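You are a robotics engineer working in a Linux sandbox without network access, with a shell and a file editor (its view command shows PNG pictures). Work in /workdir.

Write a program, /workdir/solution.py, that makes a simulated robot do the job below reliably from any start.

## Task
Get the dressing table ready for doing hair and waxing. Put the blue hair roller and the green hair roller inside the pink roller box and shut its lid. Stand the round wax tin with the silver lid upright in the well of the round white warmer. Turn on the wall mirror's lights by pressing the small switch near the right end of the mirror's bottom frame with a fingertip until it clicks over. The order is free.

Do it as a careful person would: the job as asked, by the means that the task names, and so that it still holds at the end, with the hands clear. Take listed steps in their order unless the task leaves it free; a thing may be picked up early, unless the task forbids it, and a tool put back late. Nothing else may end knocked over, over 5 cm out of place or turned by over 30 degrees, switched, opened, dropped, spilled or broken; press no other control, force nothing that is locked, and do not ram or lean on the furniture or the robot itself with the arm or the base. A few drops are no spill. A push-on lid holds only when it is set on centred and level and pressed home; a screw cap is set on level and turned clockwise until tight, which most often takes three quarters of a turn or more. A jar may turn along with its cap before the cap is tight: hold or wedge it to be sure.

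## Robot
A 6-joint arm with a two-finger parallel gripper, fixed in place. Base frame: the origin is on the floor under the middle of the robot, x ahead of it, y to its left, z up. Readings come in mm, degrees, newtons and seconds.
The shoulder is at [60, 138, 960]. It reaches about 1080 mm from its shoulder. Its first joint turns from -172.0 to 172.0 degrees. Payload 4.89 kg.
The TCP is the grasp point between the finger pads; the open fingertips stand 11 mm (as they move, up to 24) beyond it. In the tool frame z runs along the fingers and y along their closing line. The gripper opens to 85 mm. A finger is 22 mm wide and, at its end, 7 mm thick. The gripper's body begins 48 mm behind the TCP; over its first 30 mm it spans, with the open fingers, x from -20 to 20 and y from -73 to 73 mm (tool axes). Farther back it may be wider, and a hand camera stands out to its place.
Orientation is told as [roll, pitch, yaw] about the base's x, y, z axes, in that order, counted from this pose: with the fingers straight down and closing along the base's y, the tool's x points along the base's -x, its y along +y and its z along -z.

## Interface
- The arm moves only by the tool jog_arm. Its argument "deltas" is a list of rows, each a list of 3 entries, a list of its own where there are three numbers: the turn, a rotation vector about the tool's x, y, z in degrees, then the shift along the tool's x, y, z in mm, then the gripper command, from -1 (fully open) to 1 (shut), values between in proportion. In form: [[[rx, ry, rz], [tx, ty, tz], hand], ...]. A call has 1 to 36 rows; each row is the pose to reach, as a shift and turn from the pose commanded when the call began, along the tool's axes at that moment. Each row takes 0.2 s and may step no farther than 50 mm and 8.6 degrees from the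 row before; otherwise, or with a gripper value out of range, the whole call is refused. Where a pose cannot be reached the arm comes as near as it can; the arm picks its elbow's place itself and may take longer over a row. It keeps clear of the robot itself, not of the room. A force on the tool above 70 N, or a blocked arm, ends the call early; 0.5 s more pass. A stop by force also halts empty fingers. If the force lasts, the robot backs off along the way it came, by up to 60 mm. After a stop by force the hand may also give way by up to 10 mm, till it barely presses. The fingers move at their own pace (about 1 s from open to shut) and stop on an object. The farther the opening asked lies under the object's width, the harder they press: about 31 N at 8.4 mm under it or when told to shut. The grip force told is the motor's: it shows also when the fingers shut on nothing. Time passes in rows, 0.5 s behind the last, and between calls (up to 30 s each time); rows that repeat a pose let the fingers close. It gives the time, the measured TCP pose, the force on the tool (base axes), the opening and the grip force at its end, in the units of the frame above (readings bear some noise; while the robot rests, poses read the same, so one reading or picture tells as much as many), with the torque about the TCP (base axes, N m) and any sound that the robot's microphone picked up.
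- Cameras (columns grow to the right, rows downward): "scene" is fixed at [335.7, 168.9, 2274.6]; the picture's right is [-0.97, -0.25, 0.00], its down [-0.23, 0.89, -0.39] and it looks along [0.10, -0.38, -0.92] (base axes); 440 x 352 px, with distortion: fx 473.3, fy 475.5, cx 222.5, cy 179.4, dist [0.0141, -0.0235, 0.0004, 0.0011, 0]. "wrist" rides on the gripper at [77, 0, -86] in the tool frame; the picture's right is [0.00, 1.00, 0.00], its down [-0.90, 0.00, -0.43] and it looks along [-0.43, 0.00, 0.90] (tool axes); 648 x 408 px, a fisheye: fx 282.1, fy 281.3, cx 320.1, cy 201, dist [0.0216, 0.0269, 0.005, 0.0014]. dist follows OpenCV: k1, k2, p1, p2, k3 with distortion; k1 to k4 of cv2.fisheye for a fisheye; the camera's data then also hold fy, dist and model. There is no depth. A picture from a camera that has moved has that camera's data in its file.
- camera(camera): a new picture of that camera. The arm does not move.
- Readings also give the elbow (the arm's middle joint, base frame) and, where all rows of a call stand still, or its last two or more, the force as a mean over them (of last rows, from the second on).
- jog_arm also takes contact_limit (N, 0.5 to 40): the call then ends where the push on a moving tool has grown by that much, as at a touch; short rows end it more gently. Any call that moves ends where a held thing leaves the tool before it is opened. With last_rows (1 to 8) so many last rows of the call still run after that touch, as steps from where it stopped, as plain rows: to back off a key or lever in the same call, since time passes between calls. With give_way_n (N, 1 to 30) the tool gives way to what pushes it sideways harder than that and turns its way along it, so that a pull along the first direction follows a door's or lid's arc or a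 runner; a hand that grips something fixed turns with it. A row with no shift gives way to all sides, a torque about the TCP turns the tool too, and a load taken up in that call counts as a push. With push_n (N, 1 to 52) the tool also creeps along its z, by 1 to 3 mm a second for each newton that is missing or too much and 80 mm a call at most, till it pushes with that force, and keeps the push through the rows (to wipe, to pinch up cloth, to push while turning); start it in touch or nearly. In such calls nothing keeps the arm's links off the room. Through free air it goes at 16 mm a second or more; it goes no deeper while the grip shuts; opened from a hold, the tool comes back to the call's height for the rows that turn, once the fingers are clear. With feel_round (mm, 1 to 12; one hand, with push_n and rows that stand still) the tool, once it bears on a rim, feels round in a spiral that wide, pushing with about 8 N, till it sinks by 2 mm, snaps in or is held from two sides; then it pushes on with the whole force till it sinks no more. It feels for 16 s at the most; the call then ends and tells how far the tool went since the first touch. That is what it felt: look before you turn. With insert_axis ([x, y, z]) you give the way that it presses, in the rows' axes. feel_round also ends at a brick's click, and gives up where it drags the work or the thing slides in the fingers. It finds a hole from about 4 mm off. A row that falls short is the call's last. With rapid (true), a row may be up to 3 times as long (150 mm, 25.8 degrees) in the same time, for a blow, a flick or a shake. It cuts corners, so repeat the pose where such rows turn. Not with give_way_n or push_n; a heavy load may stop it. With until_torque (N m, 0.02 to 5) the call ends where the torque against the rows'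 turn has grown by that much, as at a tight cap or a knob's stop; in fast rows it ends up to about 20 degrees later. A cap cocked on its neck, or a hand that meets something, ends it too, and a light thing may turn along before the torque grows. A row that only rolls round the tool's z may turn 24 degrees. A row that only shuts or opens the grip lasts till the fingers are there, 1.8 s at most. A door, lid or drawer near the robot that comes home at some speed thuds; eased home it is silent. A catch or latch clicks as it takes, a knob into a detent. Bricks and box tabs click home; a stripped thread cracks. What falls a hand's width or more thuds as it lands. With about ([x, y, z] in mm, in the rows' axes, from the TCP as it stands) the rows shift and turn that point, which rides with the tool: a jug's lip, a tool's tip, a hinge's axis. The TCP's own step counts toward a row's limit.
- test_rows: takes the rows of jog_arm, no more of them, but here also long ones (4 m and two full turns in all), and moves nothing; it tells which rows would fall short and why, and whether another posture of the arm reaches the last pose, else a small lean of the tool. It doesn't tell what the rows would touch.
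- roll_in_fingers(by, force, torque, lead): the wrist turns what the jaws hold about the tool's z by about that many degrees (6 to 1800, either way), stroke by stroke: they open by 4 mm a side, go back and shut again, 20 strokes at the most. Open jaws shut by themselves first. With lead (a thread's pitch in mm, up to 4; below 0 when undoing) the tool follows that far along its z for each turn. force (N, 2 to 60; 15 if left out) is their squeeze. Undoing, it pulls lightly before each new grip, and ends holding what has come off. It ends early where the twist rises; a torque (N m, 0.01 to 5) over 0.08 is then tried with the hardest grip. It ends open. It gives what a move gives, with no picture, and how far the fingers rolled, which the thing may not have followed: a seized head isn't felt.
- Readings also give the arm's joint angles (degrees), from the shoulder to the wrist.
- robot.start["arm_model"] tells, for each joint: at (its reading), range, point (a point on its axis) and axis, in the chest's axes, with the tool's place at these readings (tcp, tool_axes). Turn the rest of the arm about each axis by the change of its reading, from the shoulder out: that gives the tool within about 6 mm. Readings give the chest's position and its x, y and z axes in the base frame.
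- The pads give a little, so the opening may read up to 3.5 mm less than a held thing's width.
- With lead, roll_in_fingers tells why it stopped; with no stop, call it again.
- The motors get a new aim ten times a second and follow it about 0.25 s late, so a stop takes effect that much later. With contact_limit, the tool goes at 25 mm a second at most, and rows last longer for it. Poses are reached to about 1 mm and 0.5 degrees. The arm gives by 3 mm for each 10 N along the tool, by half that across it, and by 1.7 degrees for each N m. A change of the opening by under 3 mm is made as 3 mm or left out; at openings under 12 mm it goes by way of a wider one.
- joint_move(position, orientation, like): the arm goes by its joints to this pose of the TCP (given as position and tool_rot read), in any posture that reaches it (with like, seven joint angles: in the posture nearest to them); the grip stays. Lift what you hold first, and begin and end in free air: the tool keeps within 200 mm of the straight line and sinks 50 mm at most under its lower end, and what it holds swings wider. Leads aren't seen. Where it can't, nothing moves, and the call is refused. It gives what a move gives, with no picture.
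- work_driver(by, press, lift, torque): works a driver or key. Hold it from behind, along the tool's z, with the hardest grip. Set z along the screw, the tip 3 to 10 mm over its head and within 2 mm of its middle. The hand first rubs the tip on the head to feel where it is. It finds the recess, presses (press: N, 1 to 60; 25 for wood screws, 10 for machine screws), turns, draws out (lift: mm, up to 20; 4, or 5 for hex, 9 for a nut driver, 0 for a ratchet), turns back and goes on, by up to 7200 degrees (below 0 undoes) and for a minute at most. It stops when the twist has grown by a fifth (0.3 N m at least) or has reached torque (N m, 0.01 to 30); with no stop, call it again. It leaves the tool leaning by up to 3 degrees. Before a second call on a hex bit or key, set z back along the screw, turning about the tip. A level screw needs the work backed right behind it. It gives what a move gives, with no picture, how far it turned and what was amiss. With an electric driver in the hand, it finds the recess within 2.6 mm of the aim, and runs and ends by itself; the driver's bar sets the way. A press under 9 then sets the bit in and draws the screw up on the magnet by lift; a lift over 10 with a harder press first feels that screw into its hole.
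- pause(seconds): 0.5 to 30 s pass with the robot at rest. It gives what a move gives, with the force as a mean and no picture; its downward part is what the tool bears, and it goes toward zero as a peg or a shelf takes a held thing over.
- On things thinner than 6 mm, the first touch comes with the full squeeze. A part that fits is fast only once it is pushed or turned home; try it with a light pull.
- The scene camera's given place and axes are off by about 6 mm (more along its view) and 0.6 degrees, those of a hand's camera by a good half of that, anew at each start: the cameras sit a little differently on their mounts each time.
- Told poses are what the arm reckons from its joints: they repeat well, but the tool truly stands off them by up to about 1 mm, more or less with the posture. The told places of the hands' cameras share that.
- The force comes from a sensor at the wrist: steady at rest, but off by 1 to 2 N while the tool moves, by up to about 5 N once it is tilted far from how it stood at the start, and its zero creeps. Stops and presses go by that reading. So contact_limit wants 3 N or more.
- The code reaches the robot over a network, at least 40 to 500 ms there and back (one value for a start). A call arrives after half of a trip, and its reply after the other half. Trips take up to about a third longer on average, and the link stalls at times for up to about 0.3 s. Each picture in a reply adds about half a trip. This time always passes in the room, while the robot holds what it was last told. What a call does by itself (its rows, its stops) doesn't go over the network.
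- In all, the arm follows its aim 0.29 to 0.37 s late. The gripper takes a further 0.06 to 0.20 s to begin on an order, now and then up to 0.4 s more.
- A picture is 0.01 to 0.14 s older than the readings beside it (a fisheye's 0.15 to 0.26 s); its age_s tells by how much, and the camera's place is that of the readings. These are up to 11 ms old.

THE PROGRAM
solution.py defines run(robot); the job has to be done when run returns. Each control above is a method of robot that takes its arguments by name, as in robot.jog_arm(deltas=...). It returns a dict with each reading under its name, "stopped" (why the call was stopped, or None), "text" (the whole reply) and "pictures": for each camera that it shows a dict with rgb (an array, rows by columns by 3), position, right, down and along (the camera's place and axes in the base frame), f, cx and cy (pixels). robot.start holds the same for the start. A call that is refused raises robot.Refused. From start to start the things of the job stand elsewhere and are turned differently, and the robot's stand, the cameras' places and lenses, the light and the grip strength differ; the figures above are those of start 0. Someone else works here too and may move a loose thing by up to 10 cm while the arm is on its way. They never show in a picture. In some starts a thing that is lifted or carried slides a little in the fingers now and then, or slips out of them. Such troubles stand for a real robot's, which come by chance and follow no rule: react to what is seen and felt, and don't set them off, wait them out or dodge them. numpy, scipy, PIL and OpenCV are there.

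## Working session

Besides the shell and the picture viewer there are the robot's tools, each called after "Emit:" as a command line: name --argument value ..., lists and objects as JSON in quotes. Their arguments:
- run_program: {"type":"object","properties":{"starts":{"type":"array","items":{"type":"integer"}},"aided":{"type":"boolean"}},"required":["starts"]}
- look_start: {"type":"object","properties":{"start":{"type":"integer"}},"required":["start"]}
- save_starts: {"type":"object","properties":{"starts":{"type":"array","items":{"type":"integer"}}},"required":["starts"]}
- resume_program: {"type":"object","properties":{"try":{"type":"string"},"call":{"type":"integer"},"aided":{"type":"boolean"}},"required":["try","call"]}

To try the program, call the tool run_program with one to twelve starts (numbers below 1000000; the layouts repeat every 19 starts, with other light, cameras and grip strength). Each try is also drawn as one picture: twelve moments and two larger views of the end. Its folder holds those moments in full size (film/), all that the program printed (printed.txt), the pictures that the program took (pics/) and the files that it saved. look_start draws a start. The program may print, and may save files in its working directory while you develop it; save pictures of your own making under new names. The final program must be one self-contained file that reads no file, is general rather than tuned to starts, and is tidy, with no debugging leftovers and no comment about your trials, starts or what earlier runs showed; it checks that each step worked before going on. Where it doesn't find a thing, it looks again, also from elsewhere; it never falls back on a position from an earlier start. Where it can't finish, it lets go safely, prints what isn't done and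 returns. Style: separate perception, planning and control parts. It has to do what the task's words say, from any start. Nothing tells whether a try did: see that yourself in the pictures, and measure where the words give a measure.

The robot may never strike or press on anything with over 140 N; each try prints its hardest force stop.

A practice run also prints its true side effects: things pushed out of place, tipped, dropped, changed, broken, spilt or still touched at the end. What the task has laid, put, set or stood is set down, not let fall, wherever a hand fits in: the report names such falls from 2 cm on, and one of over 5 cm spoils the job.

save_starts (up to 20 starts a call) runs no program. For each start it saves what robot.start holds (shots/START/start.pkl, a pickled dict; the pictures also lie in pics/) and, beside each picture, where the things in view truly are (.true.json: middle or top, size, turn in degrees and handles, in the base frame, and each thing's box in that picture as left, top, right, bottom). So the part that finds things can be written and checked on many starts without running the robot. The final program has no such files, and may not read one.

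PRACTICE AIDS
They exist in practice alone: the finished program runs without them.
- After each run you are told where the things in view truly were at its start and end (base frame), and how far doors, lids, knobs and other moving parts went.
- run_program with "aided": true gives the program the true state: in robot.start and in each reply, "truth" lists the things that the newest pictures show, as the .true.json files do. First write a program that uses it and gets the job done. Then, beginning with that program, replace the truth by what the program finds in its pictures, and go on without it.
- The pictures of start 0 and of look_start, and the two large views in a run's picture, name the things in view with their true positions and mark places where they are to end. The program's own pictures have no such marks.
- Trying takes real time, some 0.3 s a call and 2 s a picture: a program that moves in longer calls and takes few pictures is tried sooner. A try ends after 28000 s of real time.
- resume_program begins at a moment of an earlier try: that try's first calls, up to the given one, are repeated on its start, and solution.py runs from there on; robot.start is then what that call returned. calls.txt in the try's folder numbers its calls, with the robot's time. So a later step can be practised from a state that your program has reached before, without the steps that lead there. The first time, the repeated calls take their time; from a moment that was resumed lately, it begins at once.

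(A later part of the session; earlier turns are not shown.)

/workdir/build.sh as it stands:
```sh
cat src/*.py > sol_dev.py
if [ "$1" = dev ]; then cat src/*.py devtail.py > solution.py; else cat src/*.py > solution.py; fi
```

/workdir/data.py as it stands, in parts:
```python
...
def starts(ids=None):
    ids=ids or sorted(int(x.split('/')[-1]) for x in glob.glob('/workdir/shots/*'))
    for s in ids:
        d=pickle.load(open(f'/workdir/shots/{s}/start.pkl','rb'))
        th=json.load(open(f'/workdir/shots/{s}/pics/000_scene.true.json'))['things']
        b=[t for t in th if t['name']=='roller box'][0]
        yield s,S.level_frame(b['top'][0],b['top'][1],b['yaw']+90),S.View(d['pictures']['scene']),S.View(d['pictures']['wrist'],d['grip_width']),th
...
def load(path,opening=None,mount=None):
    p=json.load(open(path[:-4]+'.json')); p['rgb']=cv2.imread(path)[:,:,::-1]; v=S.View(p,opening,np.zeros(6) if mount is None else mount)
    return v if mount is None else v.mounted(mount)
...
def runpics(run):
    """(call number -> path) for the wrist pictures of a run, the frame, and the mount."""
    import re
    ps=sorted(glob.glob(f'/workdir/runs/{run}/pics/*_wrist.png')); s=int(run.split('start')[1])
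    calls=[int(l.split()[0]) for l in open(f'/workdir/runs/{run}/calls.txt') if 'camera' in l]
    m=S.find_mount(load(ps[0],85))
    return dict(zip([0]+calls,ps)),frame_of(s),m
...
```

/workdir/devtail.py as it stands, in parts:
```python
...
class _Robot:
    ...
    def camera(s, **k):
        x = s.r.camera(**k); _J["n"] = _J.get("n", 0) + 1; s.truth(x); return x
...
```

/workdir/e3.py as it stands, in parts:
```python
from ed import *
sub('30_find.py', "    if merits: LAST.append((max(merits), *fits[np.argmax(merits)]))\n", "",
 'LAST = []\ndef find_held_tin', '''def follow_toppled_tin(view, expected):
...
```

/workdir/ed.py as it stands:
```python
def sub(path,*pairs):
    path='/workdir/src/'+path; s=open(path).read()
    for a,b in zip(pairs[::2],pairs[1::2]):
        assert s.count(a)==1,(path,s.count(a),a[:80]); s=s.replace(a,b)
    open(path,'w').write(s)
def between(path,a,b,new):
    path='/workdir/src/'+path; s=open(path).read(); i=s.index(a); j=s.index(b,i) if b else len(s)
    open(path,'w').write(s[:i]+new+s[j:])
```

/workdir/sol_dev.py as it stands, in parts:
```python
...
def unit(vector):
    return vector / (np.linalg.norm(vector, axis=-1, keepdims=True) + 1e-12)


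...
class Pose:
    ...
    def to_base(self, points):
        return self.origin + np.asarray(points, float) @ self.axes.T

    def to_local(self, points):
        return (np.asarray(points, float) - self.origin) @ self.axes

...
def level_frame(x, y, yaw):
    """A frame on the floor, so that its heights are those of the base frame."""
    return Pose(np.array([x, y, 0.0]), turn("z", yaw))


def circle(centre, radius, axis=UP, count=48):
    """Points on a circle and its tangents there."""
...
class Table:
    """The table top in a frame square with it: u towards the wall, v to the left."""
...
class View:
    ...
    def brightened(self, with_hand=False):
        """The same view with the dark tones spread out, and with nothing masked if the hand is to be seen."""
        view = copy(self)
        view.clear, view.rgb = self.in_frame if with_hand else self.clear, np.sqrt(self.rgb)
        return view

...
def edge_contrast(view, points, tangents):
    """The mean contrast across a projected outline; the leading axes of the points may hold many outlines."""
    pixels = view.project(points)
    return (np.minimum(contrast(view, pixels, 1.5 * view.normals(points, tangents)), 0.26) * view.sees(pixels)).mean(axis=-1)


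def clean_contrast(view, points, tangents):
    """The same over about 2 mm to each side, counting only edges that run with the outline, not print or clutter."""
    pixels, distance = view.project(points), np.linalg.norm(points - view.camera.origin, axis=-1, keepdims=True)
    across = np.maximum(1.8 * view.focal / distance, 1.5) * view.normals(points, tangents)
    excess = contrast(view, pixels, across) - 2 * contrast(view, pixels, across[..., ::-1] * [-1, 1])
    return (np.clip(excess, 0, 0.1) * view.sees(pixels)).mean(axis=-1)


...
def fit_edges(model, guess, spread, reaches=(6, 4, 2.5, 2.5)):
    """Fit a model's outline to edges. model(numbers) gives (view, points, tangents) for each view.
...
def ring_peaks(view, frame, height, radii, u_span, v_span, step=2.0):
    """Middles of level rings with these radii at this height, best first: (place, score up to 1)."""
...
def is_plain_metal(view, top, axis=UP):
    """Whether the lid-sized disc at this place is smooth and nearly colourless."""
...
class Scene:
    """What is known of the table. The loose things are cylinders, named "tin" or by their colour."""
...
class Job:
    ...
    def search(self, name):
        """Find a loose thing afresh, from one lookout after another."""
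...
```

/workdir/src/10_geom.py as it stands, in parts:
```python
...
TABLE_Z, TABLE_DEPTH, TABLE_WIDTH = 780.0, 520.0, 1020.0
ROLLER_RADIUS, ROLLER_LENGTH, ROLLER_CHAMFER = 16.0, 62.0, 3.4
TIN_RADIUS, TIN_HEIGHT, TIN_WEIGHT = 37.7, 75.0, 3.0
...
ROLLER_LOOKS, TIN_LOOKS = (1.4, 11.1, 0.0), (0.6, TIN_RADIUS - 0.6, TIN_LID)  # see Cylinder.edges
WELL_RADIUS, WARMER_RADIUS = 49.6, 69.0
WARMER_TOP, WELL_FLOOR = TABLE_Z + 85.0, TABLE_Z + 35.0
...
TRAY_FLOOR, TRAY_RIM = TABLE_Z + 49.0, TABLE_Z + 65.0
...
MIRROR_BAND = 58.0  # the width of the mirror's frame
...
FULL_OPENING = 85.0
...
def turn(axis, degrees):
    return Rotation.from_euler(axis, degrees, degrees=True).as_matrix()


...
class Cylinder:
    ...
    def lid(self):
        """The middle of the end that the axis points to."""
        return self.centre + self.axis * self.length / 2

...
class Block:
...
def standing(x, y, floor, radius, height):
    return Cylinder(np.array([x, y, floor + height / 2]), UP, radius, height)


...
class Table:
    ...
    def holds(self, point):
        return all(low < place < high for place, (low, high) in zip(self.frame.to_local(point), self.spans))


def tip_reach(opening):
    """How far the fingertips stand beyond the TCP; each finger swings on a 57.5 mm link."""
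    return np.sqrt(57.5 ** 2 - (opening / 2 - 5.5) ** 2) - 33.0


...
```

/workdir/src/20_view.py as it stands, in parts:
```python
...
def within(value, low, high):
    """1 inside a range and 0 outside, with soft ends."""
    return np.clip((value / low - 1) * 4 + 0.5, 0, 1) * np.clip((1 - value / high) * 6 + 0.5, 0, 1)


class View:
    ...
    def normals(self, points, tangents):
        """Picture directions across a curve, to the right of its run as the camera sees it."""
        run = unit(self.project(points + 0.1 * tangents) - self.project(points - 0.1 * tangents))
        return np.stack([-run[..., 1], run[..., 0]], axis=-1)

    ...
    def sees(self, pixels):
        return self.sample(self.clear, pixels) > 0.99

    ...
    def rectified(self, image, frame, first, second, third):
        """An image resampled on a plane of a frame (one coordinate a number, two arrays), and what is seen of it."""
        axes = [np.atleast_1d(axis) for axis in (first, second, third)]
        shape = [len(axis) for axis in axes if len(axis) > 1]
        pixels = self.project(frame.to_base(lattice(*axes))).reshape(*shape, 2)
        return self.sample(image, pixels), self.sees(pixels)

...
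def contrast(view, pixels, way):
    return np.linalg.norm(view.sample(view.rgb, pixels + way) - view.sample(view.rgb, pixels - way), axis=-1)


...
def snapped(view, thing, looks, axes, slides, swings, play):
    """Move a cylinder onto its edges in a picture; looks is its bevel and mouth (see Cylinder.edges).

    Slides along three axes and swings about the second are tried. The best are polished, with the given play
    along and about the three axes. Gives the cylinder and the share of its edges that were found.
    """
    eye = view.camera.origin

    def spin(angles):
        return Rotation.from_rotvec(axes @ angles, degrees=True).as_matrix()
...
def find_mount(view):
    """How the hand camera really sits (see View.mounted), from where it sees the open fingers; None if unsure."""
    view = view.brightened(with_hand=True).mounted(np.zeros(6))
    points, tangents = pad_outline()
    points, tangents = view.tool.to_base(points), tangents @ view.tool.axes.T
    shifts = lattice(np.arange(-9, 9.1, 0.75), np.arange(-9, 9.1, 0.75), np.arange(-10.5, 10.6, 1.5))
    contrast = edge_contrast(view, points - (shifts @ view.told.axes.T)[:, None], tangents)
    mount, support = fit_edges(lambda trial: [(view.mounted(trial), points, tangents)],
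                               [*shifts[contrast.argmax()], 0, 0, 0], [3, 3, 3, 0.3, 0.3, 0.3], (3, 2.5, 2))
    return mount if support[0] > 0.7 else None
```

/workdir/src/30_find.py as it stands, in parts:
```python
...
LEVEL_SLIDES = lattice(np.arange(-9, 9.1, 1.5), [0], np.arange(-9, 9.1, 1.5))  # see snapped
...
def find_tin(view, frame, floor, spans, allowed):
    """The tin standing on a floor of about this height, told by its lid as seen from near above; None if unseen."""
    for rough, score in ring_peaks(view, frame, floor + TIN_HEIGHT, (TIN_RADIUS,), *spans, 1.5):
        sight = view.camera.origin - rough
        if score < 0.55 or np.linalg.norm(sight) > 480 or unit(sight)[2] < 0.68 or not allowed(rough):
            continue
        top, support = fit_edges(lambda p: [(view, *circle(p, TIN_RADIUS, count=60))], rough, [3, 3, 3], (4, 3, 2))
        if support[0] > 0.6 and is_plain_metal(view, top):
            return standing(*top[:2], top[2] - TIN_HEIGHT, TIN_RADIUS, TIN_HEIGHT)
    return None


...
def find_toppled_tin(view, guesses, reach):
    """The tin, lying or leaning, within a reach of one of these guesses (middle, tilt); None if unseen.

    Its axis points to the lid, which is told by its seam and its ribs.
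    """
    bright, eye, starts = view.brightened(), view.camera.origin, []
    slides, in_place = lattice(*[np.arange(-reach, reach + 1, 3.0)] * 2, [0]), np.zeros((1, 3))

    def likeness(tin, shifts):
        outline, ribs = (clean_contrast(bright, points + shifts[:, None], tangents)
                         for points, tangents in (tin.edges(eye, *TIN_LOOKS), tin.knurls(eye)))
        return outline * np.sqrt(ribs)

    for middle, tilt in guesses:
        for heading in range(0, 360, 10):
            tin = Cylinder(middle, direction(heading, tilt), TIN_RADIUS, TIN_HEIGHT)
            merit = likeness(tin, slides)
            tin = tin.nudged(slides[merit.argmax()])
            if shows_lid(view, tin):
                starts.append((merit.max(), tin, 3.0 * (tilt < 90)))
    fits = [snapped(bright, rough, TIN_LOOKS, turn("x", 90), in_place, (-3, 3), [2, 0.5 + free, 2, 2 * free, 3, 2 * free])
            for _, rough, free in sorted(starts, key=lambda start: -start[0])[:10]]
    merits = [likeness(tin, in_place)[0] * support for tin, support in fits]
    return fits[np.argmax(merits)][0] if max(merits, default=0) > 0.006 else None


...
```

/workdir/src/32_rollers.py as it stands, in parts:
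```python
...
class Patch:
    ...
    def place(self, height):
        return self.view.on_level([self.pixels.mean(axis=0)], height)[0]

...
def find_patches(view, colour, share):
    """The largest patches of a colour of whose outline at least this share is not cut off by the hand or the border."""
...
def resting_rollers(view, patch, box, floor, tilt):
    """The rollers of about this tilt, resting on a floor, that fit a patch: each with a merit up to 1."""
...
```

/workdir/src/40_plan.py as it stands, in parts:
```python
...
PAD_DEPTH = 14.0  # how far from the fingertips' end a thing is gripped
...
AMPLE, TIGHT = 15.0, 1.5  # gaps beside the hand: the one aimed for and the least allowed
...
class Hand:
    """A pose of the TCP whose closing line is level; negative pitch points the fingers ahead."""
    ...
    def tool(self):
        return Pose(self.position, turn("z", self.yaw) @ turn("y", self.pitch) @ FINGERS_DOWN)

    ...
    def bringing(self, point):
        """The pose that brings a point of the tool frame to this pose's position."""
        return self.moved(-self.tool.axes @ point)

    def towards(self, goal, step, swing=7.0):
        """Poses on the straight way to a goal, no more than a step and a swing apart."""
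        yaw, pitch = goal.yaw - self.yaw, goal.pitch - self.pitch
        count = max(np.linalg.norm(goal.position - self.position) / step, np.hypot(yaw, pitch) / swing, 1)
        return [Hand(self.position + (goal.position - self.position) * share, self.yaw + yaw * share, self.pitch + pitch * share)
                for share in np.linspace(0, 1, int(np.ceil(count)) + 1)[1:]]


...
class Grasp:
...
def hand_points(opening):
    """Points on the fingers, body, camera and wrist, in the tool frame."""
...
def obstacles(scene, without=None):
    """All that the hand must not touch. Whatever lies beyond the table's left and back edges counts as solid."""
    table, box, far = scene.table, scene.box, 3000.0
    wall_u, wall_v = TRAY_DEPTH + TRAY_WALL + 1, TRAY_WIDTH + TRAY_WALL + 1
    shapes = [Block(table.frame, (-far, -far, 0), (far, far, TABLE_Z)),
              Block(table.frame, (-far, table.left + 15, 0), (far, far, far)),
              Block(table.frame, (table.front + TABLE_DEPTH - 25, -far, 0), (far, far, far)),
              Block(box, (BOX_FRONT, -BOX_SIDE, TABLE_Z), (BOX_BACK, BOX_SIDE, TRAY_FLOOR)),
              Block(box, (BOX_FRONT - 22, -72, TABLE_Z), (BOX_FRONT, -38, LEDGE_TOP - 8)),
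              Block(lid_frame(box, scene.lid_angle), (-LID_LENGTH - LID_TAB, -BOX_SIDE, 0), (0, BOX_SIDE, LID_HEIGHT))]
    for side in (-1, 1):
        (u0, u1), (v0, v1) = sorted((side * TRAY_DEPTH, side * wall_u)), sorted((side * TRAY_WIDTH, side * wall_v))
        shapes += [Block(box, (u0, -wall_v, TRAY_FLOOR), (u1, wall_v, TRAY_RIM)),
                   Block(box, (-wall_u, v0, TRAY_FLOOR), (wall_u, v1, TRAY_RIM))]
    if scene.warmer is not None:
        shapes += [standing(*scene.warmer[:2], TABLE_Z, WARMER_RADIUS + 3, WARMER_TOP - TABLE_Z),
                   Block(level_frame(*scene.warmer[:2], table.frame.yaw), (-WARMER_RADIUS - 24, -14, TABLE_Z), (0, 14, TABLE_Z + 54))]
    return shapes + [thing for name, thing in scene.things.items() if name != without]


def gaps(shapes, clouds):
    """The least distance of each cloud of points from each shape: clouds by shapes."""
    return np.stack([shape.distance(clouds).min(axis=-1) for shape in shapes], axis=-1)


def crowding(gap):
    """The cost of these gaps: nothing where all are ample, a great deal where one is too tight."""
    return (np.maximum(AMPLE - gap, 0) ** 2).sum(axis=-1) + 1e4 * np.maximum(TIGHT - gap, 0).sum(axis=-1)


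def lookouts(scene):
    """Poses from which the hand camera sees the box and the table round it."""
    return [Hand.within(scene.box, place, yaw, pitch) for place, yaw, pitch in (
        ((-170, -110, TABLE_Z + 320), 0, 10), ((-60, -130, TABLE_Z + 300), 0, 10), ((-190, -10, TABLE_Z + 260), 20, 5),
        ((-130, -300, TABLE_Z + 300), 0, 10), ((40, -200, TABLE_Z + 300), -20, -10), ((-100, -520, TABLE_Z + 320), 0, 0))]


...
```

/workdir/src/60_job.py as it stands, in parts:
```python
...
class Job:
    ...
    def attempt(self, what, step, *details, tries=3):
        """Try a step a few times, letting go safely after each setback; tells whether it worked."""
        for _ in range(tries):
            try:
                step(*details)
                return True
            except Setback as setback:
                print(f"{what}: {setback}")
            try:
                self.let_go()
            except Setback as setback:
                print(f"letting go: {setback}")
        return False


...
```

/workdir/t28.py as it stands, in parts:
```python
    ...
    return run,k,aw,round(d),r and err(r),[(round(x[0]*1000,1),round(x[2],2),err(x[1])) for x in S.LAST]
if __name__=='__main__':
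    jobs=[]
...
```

View /workdir/v/a.png

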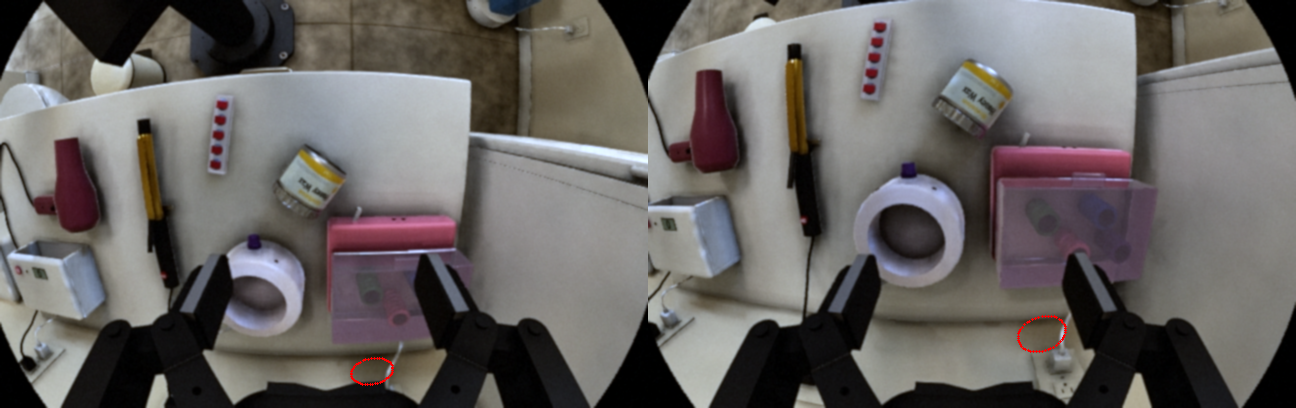

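```bash
cd /workdir; export OMP_NUM_THREADS=1; python3 - <<'E'
import re,glob,numpy as np
n=0
for f in sorted(glob.glob('runs/01[0-4]*/log.txt')):
    for l in open(f):
        m=re.search(r'find tin -> (\[.*?\])',l)
        if m:
            p=np.array(eval(m[1])); n+=1
            if min(np.hypot(*(p[:2]-[-207,-130])),np.hypot(*(p[:2]-[13,-210])))>20: print(f[5:16],l.strip()[:70])
print(n)
E
cat > t31.py <<'E'
from data import *
import sys
from multiprocessing import Pool
def one(run):
    P,F,m=runpics(run); out=[]
    T=S.Table(F,-317,125); sc=S.Scene(T,F,0.,F.to_base([13,-210,865]))
    for k,p in P.items():
        j=json.load(open(p[:-4]+'.json'))
        if j['along'][2]>-.7: continue
        v=load(p,85,m)
        for fr,floor,spans,ok in ((F,780.,T.spans,sc._on_bare_table),(S.level_frame(*sc.warmer[:2],0.),815.,[(-14,14)]*2,lambda t:True)):
          for rough,score in S.ring_peaks(v,fr,floor+75,(S.TIN_RADIUS,),*spans,1.5):
            sight=v.camera.origin-rough
            if score<.5 or np.linalg.norm(sight)>480 or S.unit(sight)[2]<.68 or not ok(rough): continue
            top,sup=S.fit_edges(lambda p:[(v,*S.circle(p,S.TIN_RADIUS,count=60))],rough,[3,3,3],(4,3,2))
            if sup[0]>.55 and S.is_plain_metal(v,top):
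                out.append((run,k,floor,F.to_local(top).round().tolist(),round(float(score),2),round(float(sup[0]),2),round(float(S.edge_contrast(v,*S.circle(top,S.TIN_RADIUS))),3),round(float(S.clean_contrast(v.brightened(),*S.circle(top,S.TIN_RADIUS))),3)))
    return out
if __name__=='__main__':
    import pickle
    R=[x for r in sys.argv[1:] for x in one(r)]; pickle.dump(R,open('tinc.pkl','wb'))
    for floor,c in ((780,(-207,-130)),(815,(13,-210))):
        A=[r for r in R if r[2]==floor]; near=[np.hypot(r[3][0]-c[0],r[3][1]-c[1])<12 for r in A]
        print(floor,len(A),np.percentile([r[4:] for r,n in zip(A,near) if n],[0,2,10,50],axis=0))
        for r,n in zip(A,near):
            if not n: print(r)
E
time python3 t31.py 019_start10 014_start38 014_start39 014_start40 014_start41 014_start42 014_start43 014_start44 014_start45 014_start46 014_start47 011_start7 011_start8 011_start9 011_start10 011_start12 011_start13
```

```text
010_start4/ [319.6 c119] find tin -> [-135.4, -142.5, 821.1] tilt 0 (0.8s)
010_start4/ [323.6 c121] find tin -> [-132.4, -143.0, 816.6] tilt 0 (0.8s)
011_start17 [209.4 c106] find tin -> [-201.1, -71.7, 816.4] tilt 0 (0.7s)
011_start17 [212.9 c108] find tin -> [-200.7, -72.2, 816.0] tilt 0 (0.8s)
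011_start17 [228.9 c118] find tin -> [-200.8, -54.8, 815.8] tilt 0 (0.7s)
011_start17 [232.5 c120] find tin -> [-201.0, -55.8, 817.1] tilt 0 (0.8s)
011_start17 [247.9 c130] find tin -> [-203.0, -56.9, 815.9] tilt 0 (0.8s)
011_start17 [251.2 c132] find tin -> [-202.6, -57.6, 816.7] tilt 0 (0.8s)
013_start17 [376.9 c159] find tin -> [-140.0, -150.4, 814.1] tilt 0 (0.7s)
013_start17 [380.6 c161] find tin -> [-140.1, -150.5, 816.6] tilt 0 (0.7s)
013_start8/ [149.0 c69] find tin -> [-147.8, -150.0, 820.0] tilt 0 (0.7s)
013_start8/ [152.3 c71] find tin -> [-145.6, -150.6, 816.3] tilt 0 (0.7s)
204
780 87 [[0.52    0.75    0.116   0.03   ]
 [0.71    0.78    0.1536  0.03656]
 [0.77    0.842   0.1724  0.056  ]
 [0.87    0.92    0.217   0.076  ]]
('019_start10', 67, 780.0, [178.0, -19.0, 854.0], 0.63, 0.7, 0.169, 0.045)
('019_start10', 73, 780.0, [179.0, -18.0, 854.0], 0.55, 0.68, 0.166, 0.039)
('014_start45', 18, 780.0, [-135.0, 55.0, 856.0], 0.6, 0.57, 0.116, 0.034)
('011_start8', 11, 780.0, [-127.0, 55.0, 861.0], 0.51, 0.59, 0.097, 0.039)
815 16 [[0.79   0.82   0.181  0.051 ]
 [0.793  0.823  0.1846 0.0519]
 [0.8    0.84   0.195  0.0565]
 [0.825  0.875  0.2155 0.0685]]
real	3m33.548s
user	3m25.733s
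sys	0m5.800s
```

```bash
cd /workdir; export OMP_NUM_THREADS=1; python3 - <<'E'
from ed import *
sub('30_find.py', "if support[0] > 0.6 and is_plain_metal(view, top):", "if score * support[0] > 0.48 and is_plain_metal(view, top):")
E
sh build.sh; awk 'length>120{print FILENAME": "FNR": "length}' src/*.py | wc -l;  awk 'length>120{print FILENAME":"FNR": "$0}' src/*.py; python3 - <<'E'
import ast,re
s=open('/workdir/solution.py').read(); t=ast.parse(s)
names=set()
for n in ast.walk(t):
    if isinstance(n,(ast.FunctionDef,ast.ClassDef)): names.add(n.name)
for n in t.body:
    if isinstance(n,ast.Assign):
        for x in ast.walk(n.targets[0]):
            if isinstance(x,ast.Name): names.add(x.id)
    if isinstance(n,(ast.Import,ast.ImportFrom)):
        for a in n.names: names.add(a.asname or a.name)
print([n for n in names if len(re.findall(r'\b'+n+r'\b',s))<2])
E
```

```text
28
src/10_geom.py:136:         """Its edges as seen from an eye: bevelled ends, a ring (mouth) on the near end, the seam of a lid if it has one."""
src/10_geom.py:148:             curves.append((self.centre + end - bevel * unit(end) + (self.radius - bevel) * outward[shown], tangents[shown]))
src/10_geom.py:152:             curves.append((self.centre + half - lid * self.axis + self.radius * outward[facing > 0.2], tangents[facing > 0.2]))
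src/10_geom.py:185:     return box.to_base(np.vstack([np.linspace([*a, TRAY_RIM], [*b, TRAY_RIM], 30) for a, b in zip(corners, corners[1:])]))
src/20_view.py:152:     return (np.minimum(contrast(view, pixels, 1.5 * view.normals(points, tangents)), 0.26) * view.sees(pixels)).mean(axis=-1)
src/30_find.py:36:     poses = np.vstack([np.c_[ledge + 78 * turn("z", yaw)[:2, 0], np.full(len(ledge), yaw)] for yaw in range(-180, 180, 8)])
src/30_find.py:91:     along_u, along_v = np.gradient(image / (image.mean(axis=2, keepdims=True) + 0.3) * 2 + np.log(image + 0.3), axis=(0, 1))
src/30_find.py:168:     return [table.frame.to_base([u[i], v[j], TABLE_Z + TIN_RADIUS]) for i, j in peaks[np.argsort(-score[tuple(peaks.T)])]]
src/30_find.py:200:     fits = [snapped(bright, rough, TIN_LOOKS, turn("x", 90), in_place, (-3, 3), [2, 0.5 + free, 2, 2 * free, 3, 2 * free])
src/32_rollers.py:74:             roller, support = snapped(view, rough, ROLLER_LOOKS, turn("x", 90), LEVEL_SLIDES, (-8, -4, 0, 4, 8) if tilt else (0,),
src/32_rollers.py:83:     patches = [patch for patch in find_patches(view, colour, share) if table.holds(patch.place(TABLE_Z + ROLLER_LENGTH / 2))]
src/32_rollers.py:88:         fits = [fit for patch in patches for floor in floors for tilt in group for fit in resting_rollers(bright, patch, box, floor, tilt)]
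src/34_mirror.py:53:     band, band_seen = view.rectified(view.grey, mirror, 0, np.arange(80, 250, 4.0), np.arange(10, MIRROR_BAND - 10, 4.0))
src/34_mirror.py:54:     return ndimage.minimum_filter(side * seen, 12, mode="constant").max() / np.median(band[band_seen] if band_seen.any() else 1)
src/40_plan.py:51:         return [Hand(self.position + (goal.position - self.position) * share, self.yaw + yaw * share, self.pitch + pitch * share)
src/40_plan.py:88:                    Block(level_frame(*scene.warmer[:2], table.frame.yaw), (-WARMER_RADIUS - 24, -14, TABLE_Z), (0, 14, TABLE_Z + 54))]
src/40_plan.py:106:         ((-130, -300, TABLE_Z + 300), 0, 10), ((40, -200, TABLE_Z + 300), -20, -10), ((-100, -520, TABLE_Z + 320), 0, 0))]
src/40_plan.py:126:         return gaps(shapes, np.array([hand.tool.to_base(points) for hand in [first, *first.towards(last, 15, 10)]])).min()
src/40_plan.py:174:             grasps.append(Grasp(pads.bringing([0, 0, tip_reach(width) - PAD_DEPTH]), width, min(width + play, FULL_OPENING)))
src/40_plan.py:186:     """A pose for a close look at a thing with open fingers: over its grasp, or as far to the right of that as need be."""
src/40_plan.py:190:     clear = gaps(obstacles(scene), over.tool.to_base(hand_points(FULL_OPENING)) + shifts[:, None]).min(axis=1) > 2 * TIGHT
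src/40_plan.py:237:     return options[np.argmin(crowding(gap - 2 * AMPLE) + 0.1 * np.abs(yaws - hand.yaw) + np.maximum(np.abs(yaws - square), 45))]
src/40_plan.py:261:     return [[Hand.within(table.frame, (table.front + 220, table.left - TABLE_WIDTH / 2 + aside, TABLE_Z + rise), pitch=-60)
src/40_plan.py:266:     return [Hand(switch + mirror.axes @ offset, mirror.yaw, -65) for offset in ((-115, -30, 25), (-150, -45, 35), (-130, 30, 30))]
src/60_job.py:76:             elif np.linalg.norm(thing.centre - expected.centre) < 12 and (name != "tin" or thing.axis @ expected.axis > 0.9):
src/60_job.py:107:         """Take the held thing to a pose and look at it there. Gives the view and how far it has shifted in the fingers."""
src/60_job.py:113:         return view, np.linalg.norm(seen.centre - expected.centre) + np.linalg.norm(seen.axis - expected.axis) * seen.length / 2
src/60_job.py:116:         """Lower the held thing until it rests and let go. False, and lifted again, if it stops more than a slack too high."""
[]
```

```bash
cd /workdir; export OMP_NUM_THREADS=1; cp -r src src_bak019; cat > e4.py <<'E'
from ed import *
sub('10_geom.py',
'''"""Its edges as seen from an eye: bevelled ends, a ring (mouth) on the near end, the seam of a lid if it has one."""''',
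'''"""Its edges as seen from an eye: bevelled ends, a ring (mouth) on the near end, and the seam of any lid."""''',
'''            curves.append((self.centre + end - bevel * unit(end) + (self.radius - bevel) * outward[shown], tangents[shown]))
''','''            rim = self.centre + end - bevel * unit(end) + (self.radius - bevel) * outward
            curves.append((rim[shown], tangents[shown]))
''',
'''            curves.append((self.centre + half - lid * self.axis + self.radius * outward[facing > 0.2], tangents[facing > 0.2]))
''','''            seam = self.lid - lid * self.axis + self.radius * outward
            curves.append((seam[facing > 0.2], tangents[facing > 0.2]))
''',
'''    return box.to_base(np.vstack([np.linspace([*a, TRAY_RIM], [*b, TRAY_RIM], 30) for a, b in zip(corners, corners[1:])]))
''','''    sides = [np.linspace([*a, TRAY_RIM], [*b, TRAY_RIM], 30) for a, b in zip(corners, corners[1:])]
    return box.to_base(np.vstack(sides))
''')
sub('20_view.py',
'''    return (np.minimum(contrast(view, pixels, 1.5 * view.normals(points, tangents)), 0.26) * view.sees(pixels)).mean(axis=-1)
''','''    across = 1.5 * view.normals(points, tangents)
    return (np.minimum(contrast(view, pixels, across), 0.26) * view.sees(pixels)).mean(axis=-1)
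''',
'''    contrast = edge_contrast(view, points - (shifts @ view.told.axes.T)[:, None], tangents)
''','''    merit = edge_contrast(view, points - (shifts @ view.told.axes.T)[:, None], tangents)
''', "shifts[contrast.argmax()]", "shifts[merit.argmax()]",
"looks is its bevel and mouth (see Cylinder.edges)", "looks is its bevel, mouth and lid (see Cylinder.edges)")
sub('30_find.py',
'''    poses = np.vstack([np.c_[ledge + 78 * turn("z", yaw)[:2, 0], np.full(len(ledge), yaw)] for yaw in range(-180, 180, 8)])
''','''    poses = np.vstack([np.c_[ledge + 78 * turn("z", yaw)[:2, 0], np.full(len(ledge), yaw)]
                       for yaw in range(-180, 180, 8)])
''',
'''    along_u, along_v = np.gradient(image / (image.mean(axis=2, keepdims=True) + 0.3) * 2 + np.log(image + 0.3), axis=(0, 1))
''','''    tones = image / (image.mean(axis=2, keepdims=True) + 0.3) * 2 + np.log(image + 0.3)
    along_u, along_v = np.gradient(tones, axis=(0, 1))
''',
'''    return [table.frame.to_base([u[i], v[j], TABLE_Z + TIN_RADIUS]) for i, j in peaks[np.argsort(-score[tuple(peaks.T)])]]
''','''    peaks = peaks[np.argsort(-score[tuple(peaks.T)])]
    return [table.frame.to_base([u[i], v[j], TABLE_Z + TIN_RADIUS]) for i, j in peaks]
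''',
'''                starts.append((merit.max(), tin, 3.0 * (tilt < 90)))
    fits = [snapped(bright, rough, TIN_LOOKS, turn("x", 90), in_place, (-3, 3), [2, 0.5 + free, 2, 2 * free, 3, 2 * free])
            for _, rough, free in sorted(starts, key=lambda start: -start[0])[:10]]
''','''                starts.append((merit.max(), tin, [2, 3.5, 2, 6, 3, 6] if tilt < 90 else [2, 0.5, 2, 0, 3, 0]))
    fits = [snapped(bright, rough, TIN_LOOKS, turn("x", 90), in_place, (-3, 3), play)
            for _, rough, play in sorted(starts, key=lambda start: -start[0])[:10]]
''')
sub('32_rollers.py',
'''            roller, support = snapped(view, rough, ROLLER_LOOKS, turn("x", 90), LEVEL_SLIDES, (-8, -4, 0, 4, 8) if tilt else (0,),
                                      [1.5, 0.8 * sine, 1.5, 4 * leaning, 2 * sine, 4 * leaning])
''','''            swings = (-8, -4, 0, 4, 8) if tilt else (0,)
            play = [1.5, 0.8 * sine, 1.5, 4 * leaning, 2 * sine, 4 * leaning]
            roller, support = snapped(view, rough, ROLLER_LOOKS, turn("x", 90), LEVEL_SLIDES, swings, play)
''',
'''    patches = [patch for patch in find_patches(view, colour, share) if table.holds(patch.place(TABLE_Z + ROLLER_LENGTH / 2))]
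''','''    patches = [patch for patch in find_patches(view, colour, share)
               if table.holds(patch.place(TABLE_Z + ROLLER_LENGTH / 2))]
''',
'''        fits = [fit for patch in patches for floor in floors for tilt in group for fit in resting_rollers(bright, patch, box, floor, tilt)]
''','''        fits = [fit for patch in patches for floor in floors for tilt in group
                for fit in resting_rollers(bright, patch, box, floor, tilt)]
''')
sub('34_mirror.py',
'''    band, band_seen = view.rectified(view.grey, mirror, 0, np.arange(80, 250, 4.0), np.arange(10, MIRROR_BAND - 10, 4.0))
    return ndimage.minimum_filter(side * seen, 12, mode="constant").max() / np.median(band[band_seen] if band_seen.any() else 1)
''','''    brightest = ndimage.minimum_filter(side * seen, 12, mode="constant").max()
    band, seen = view.rectified(view.grey, mirror, 0, np.arange(80, 250, 4.0), np.arange(10, MIRROR_BAND - 10, 4.0))
    return brightest / np.median(band[seen] if seen.any() else 1)
''')
sub('40_plan.py',
'''        yaw, pitch = goal.yaw - self.yaw, goal.pitch - self.pitch
        count = max(np.linalg.norm(goal.position - self.position) / step, np.hypot(yaw, pitch) / swing, 1)
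        return [Hand(self.position + (goal.position - self.position) * share, self.yaw + yaw * share, self.pitch + pitch * share)
''','''        way, yaw, pitch = goal.position - self.position, goal.yaw - self.yaw, goal.pitch - self.pitch
        count = max(np.linalg.norm(way) / step, np.hypot(yaw, pitch) / swing, 1)
        return [Hand(self.position + way * share, self.yaw + yaw * share, self.pitch + pitch * share)
''',
'''        shapes += [standing(*scene.warmer[:2], TABLE_Z, WARMER_RADIUS + 3, WARMER_TOP - TABLE_Z),
                   Block(level_frame(*scene.warmer[:2], table.frame.yaw), (-WARMER_RADIUS - 24, -14, TABLE_Z), (0, 14, TABLE_Z + 54))]
''','''        warmer = level_frame(*scene.warmer[:2], table.frame.yaw)
        dial = Block(warmer, (-WARMER_RADIUS - 24, -14, TABLE_Z), (0, 14, TABLE_Z + 54))
        shapes += [standing(*scene.warmer[:2], TABLE_Z, WARMER_RADIUS + 3, WARMER_TOP - TABLE_Z), dial]
''',
'''    return [Hand.within(scene.box, place, yaw, pitch) for place, yaw, pitch in (
        ((-170, -110, TABLE_Z + 320), 0, 10), ((-60, -130, TABLE_Z + 300), 0, 10), ((-190, -10, TABLE_Z + 260), 20, 5),
        ((-130, -300, TABLE_Z + 300), 0, 10), ((40, -200, TABLE_Z + 300), -20, -10), ((-100, -520, TABLE_Z + 320), 0, 0))]
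''','''    return [Hand.within(scene.box, (u, v, TABLE_Z + rise), yaw, pitch) for u, v, rise, yaw, pitch in (
        (-170, -110, 320, 0, 10), (-60, -130, 300, 0, 10), (-190, -10, 260, 20, 5),
        (-130, -300, 300, 0, 10), (40, -200, 300, -20, -10), (-100, -520, 320, 0, 0))]
''',
'''        return gaps(shapes, np.array([hand.tool.to_base(points) for hand in [first, *first.towards(last, 15, 10)]])).min()
''','''        hands = [first, *first.towards(last, 15, 10)]
        return gaps(shapes, np.array([hand.tool.to_base(points) for hand in hands])).min()
''',
'''            grasps.append(Grasp(pads.bringing([0, 0, tip_reach(width) - PAD_DEPTH]), width, min(width + play, FULL_OPENING)))
''','''            hand = pads.bringing([0, 0, tip_reach(width) - PAD_DEPTH])
            grasps.append(Grasp(hand, width, min(width + play, FULL_OPENING)))
''',
'''"""A pose for a close look at a thing with open fingers: over its grasp, or as far to the right of that as need be."""''',
'''"""A pose for a close look at a thing with open fingers: over its grasp, or as far to the right as need be."""''',
'''    clear = gaps(obstacles(scene), over.tool.to_base(hand_points(FULL_OPENING)) + shifts[:, None]).min(axis=1) > 2 * TIGHT
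''','''    clouds = over.tool.to_base(hand_points(FULL_OPENING)) + shifts[:, None]
    clear = gaps(obstacles(scene), clouds).min(axis=1) > 2 * TIGHT
''',
'''    return options[np.argmin(crowding(gap - 2 * AMPLE) + 0.1 * np.abs(yaws - hand.yaw) + np.maximum(np.abs(yaws - square), 45))]
''','''    liking = 0.1 * np.abs(yaws - hand.yaw) + np.maximum(np.abs(yaws - square), 45)
    return options[np.argmin(crowding(gap - 2 * AMPLE) + liking)]
''',
'''    return [[Hand.within(table.frame, (table.front + 220, table.left - TABLE_WIDTH / 2 + aside, TABLE_Z + rise), pitch=-60)
             for rise in rises] for aside, rises in ((0, (370, 490)), (-130, (330, 450)), (130, (420, 540)))]
''','''    u, middle = table.front + 220, table.left - TABLE_WIDTH / 2
    return [[Hand.within(table.frame, (u, middle + aside, TABLE_Z + rise), pitch=-60) for rise in rises]
            for aside, rises in ((0, (370, 490)), (-130, (330, 450)), (130, (420, 540)))]
''',
'''    return [Hand(switch + mirror.axes @ offset, mirror.yaw, -65) for offset in ((-115, -30, 25), (-150, -45, 35), (-130, 30, 30))]
''','''    return [Hand(switch + mirror.axes @ offset, mirror.yaw, -65)
            for offset in ((-115, -30, 25), (-150, -45, 35), (-130, 30, 30))]
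''')
sub('60_job.py',
'''            elif np.linalg.norm(thing.centre - expected.centre) < 12 and (name != "tin" or thing.axis @ expected.axis > 0.9):
''','''            elif (np.linalg.norm(thing.centre - expected.centre) < 12
                  and (name != "tin" or thing.axis @ expected.axis > 0.9)):
''',
'''"""Take the held thing to a pose and look at it there. Gives the view and how far it has shifted in the fingers."""''',
'''"""Take the held thing to a pose and look at it. Gives the view and how far it has shifted in the fingers."""''',
'''        return view, np.linalg.norm(seen.centre - expected.centre) + np.linalg.norm(seen.axis - expected.axis) * seen.length / 2
''','''        swing = np.linalg.norm(seen.axis - expected.axis) * seen.length / 2
        return view, np.linalg.norm(seen.centre - expected.centre) + swing
''',
'''"""Lower the held thing until it rests and let go. False, and lifted again, if it stops more than a slack too high."""''',
'''"""Lower the held thing until it rests and let go. False, and lifted again, if it stops too high."""''')
E
python3 e4.py && sh build.sh && awk 'length>120{print FILENAME":"FNR": "$0}' src/*.py; python3 -c "import solution"; python3 t9.py | head -3; wc solution.py; sed -n '/^import\|^from/p' solution.py; grep -n "open(" solution.py
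```

```text
0 [-178.  -11.  840.] y0 p0 o56 -> [-24.  30. 889.] y0 p0 h920 [-140.   94.  839.] y90 p-12 o56 -> [-25. -31. 888.] y45 p-12 h967 [-207. -130.  840.] [  13. -210.  875.] 4.0
1 [-134.    5.  840.] y-20 p0 o56 -> [-24.  30. 889.] y0 p0 h920 [-133.  -76.  840.] y20 p0 o56 -> [-24. -48. 889.] y0 p0 h920 [-207. -130.  840.] [  13. -210.  875.] 3.4
2 [-281.    3.  840.] y0 p0 o56 -> [-24.  30. 889.] y0 p0 h920 [-191.  -37.  840.] y40 p0 o56 -> [-24. -30. 889.] y45 p0 h920 [-207. -130.  840.] [  13. -210.  875.] 3.4
 1703 10128 84799 solution.py
from contextlib import suppress
from copy import copy
from dataclasses import dataclass, field, replace
import cv2
import numpy as np
from scipy import ndimage
from scipy.optimize import least_squares
from scipy.spatial.transform import Rotation
```

```bash
cd /workdir; python3 - <<'E'
from ed import *
sub('60_job.py', '''            except Setback as setback:
                print(f"{what}: {setback}")
''','''            except (Setback, ValueError) as setback:  # a fit to a useless picture ends in a ValueError
                print(f"{what}: {setback}")
''')
E
sh build.sh; python3 -c "import solution"; tail -42 solution.py; md5sum solution.py; cp solution.py final_candidate1.py
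```

```text
                break
        arm.move(beside, beside.moved(-50 * ahead), speed=3 * SLOW)
        return clicked

    def light_mirror(self):
        mirror, switch, pose, view = self.find_switch()
        self.unlit_glare = self.unlit_glare or glare(view, mirror)
        for side in (1, -1):
            self.switch_clicked = self.switch_clicked or self.flip_switch(mirror, switch, side)
            if glare(self.look_from(pose), mirror) > 1.12 * self.unlit_glare:
                return
        raise Setback("the bulbs are not seen to be lit")

    def attempt(self, what, step, *details, tries=3):
        """Try a step a few times, letting go safely after each setback; tells whether it worked."""
        for _ in range(tries):
            try:
                step(*details)
                return True
            except (Setback, ValueError) as setback:  # a fit to a useless picture ends in a ValueError
                print(f"{what}: {setback}")
            try:
                self.let_go()
            except Setback as setback:
                print(f"letting go: {setback}")
        return False


def run(robot):
    job = Job(robot)
    if not job.attempt("survey", job.survey, tries=2):
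        print("Not done: rollers, lid, wax tin and mirror lights.")
        return
    rollers = {f"{colour} roller": (job.stow_roller, colour) for colour in ROLLERS_TO_STOW}
    left = {**rollers, "lid": (job.shut_lid,), "wax tin": (job.seat_tin,), "mirror lights": (job.light_mirror,)}
    # A step that fails comes up again after the others, which may have made room for it.
    for _ in range(4):
        for what, step in list(left.items()):
            if not (what == "lid" and rollers.keys() & left.keys()) and job.attempt(what, *step):
                del left[what]
    job.attempt("withdrawing", job.travel, lookouts(job.scene)[0])
    print("Not done: " + ", ".join(left) + "." if left else "All done.")
fb117bde45b4e13a4e2234ff911cf57b  solution.py
```

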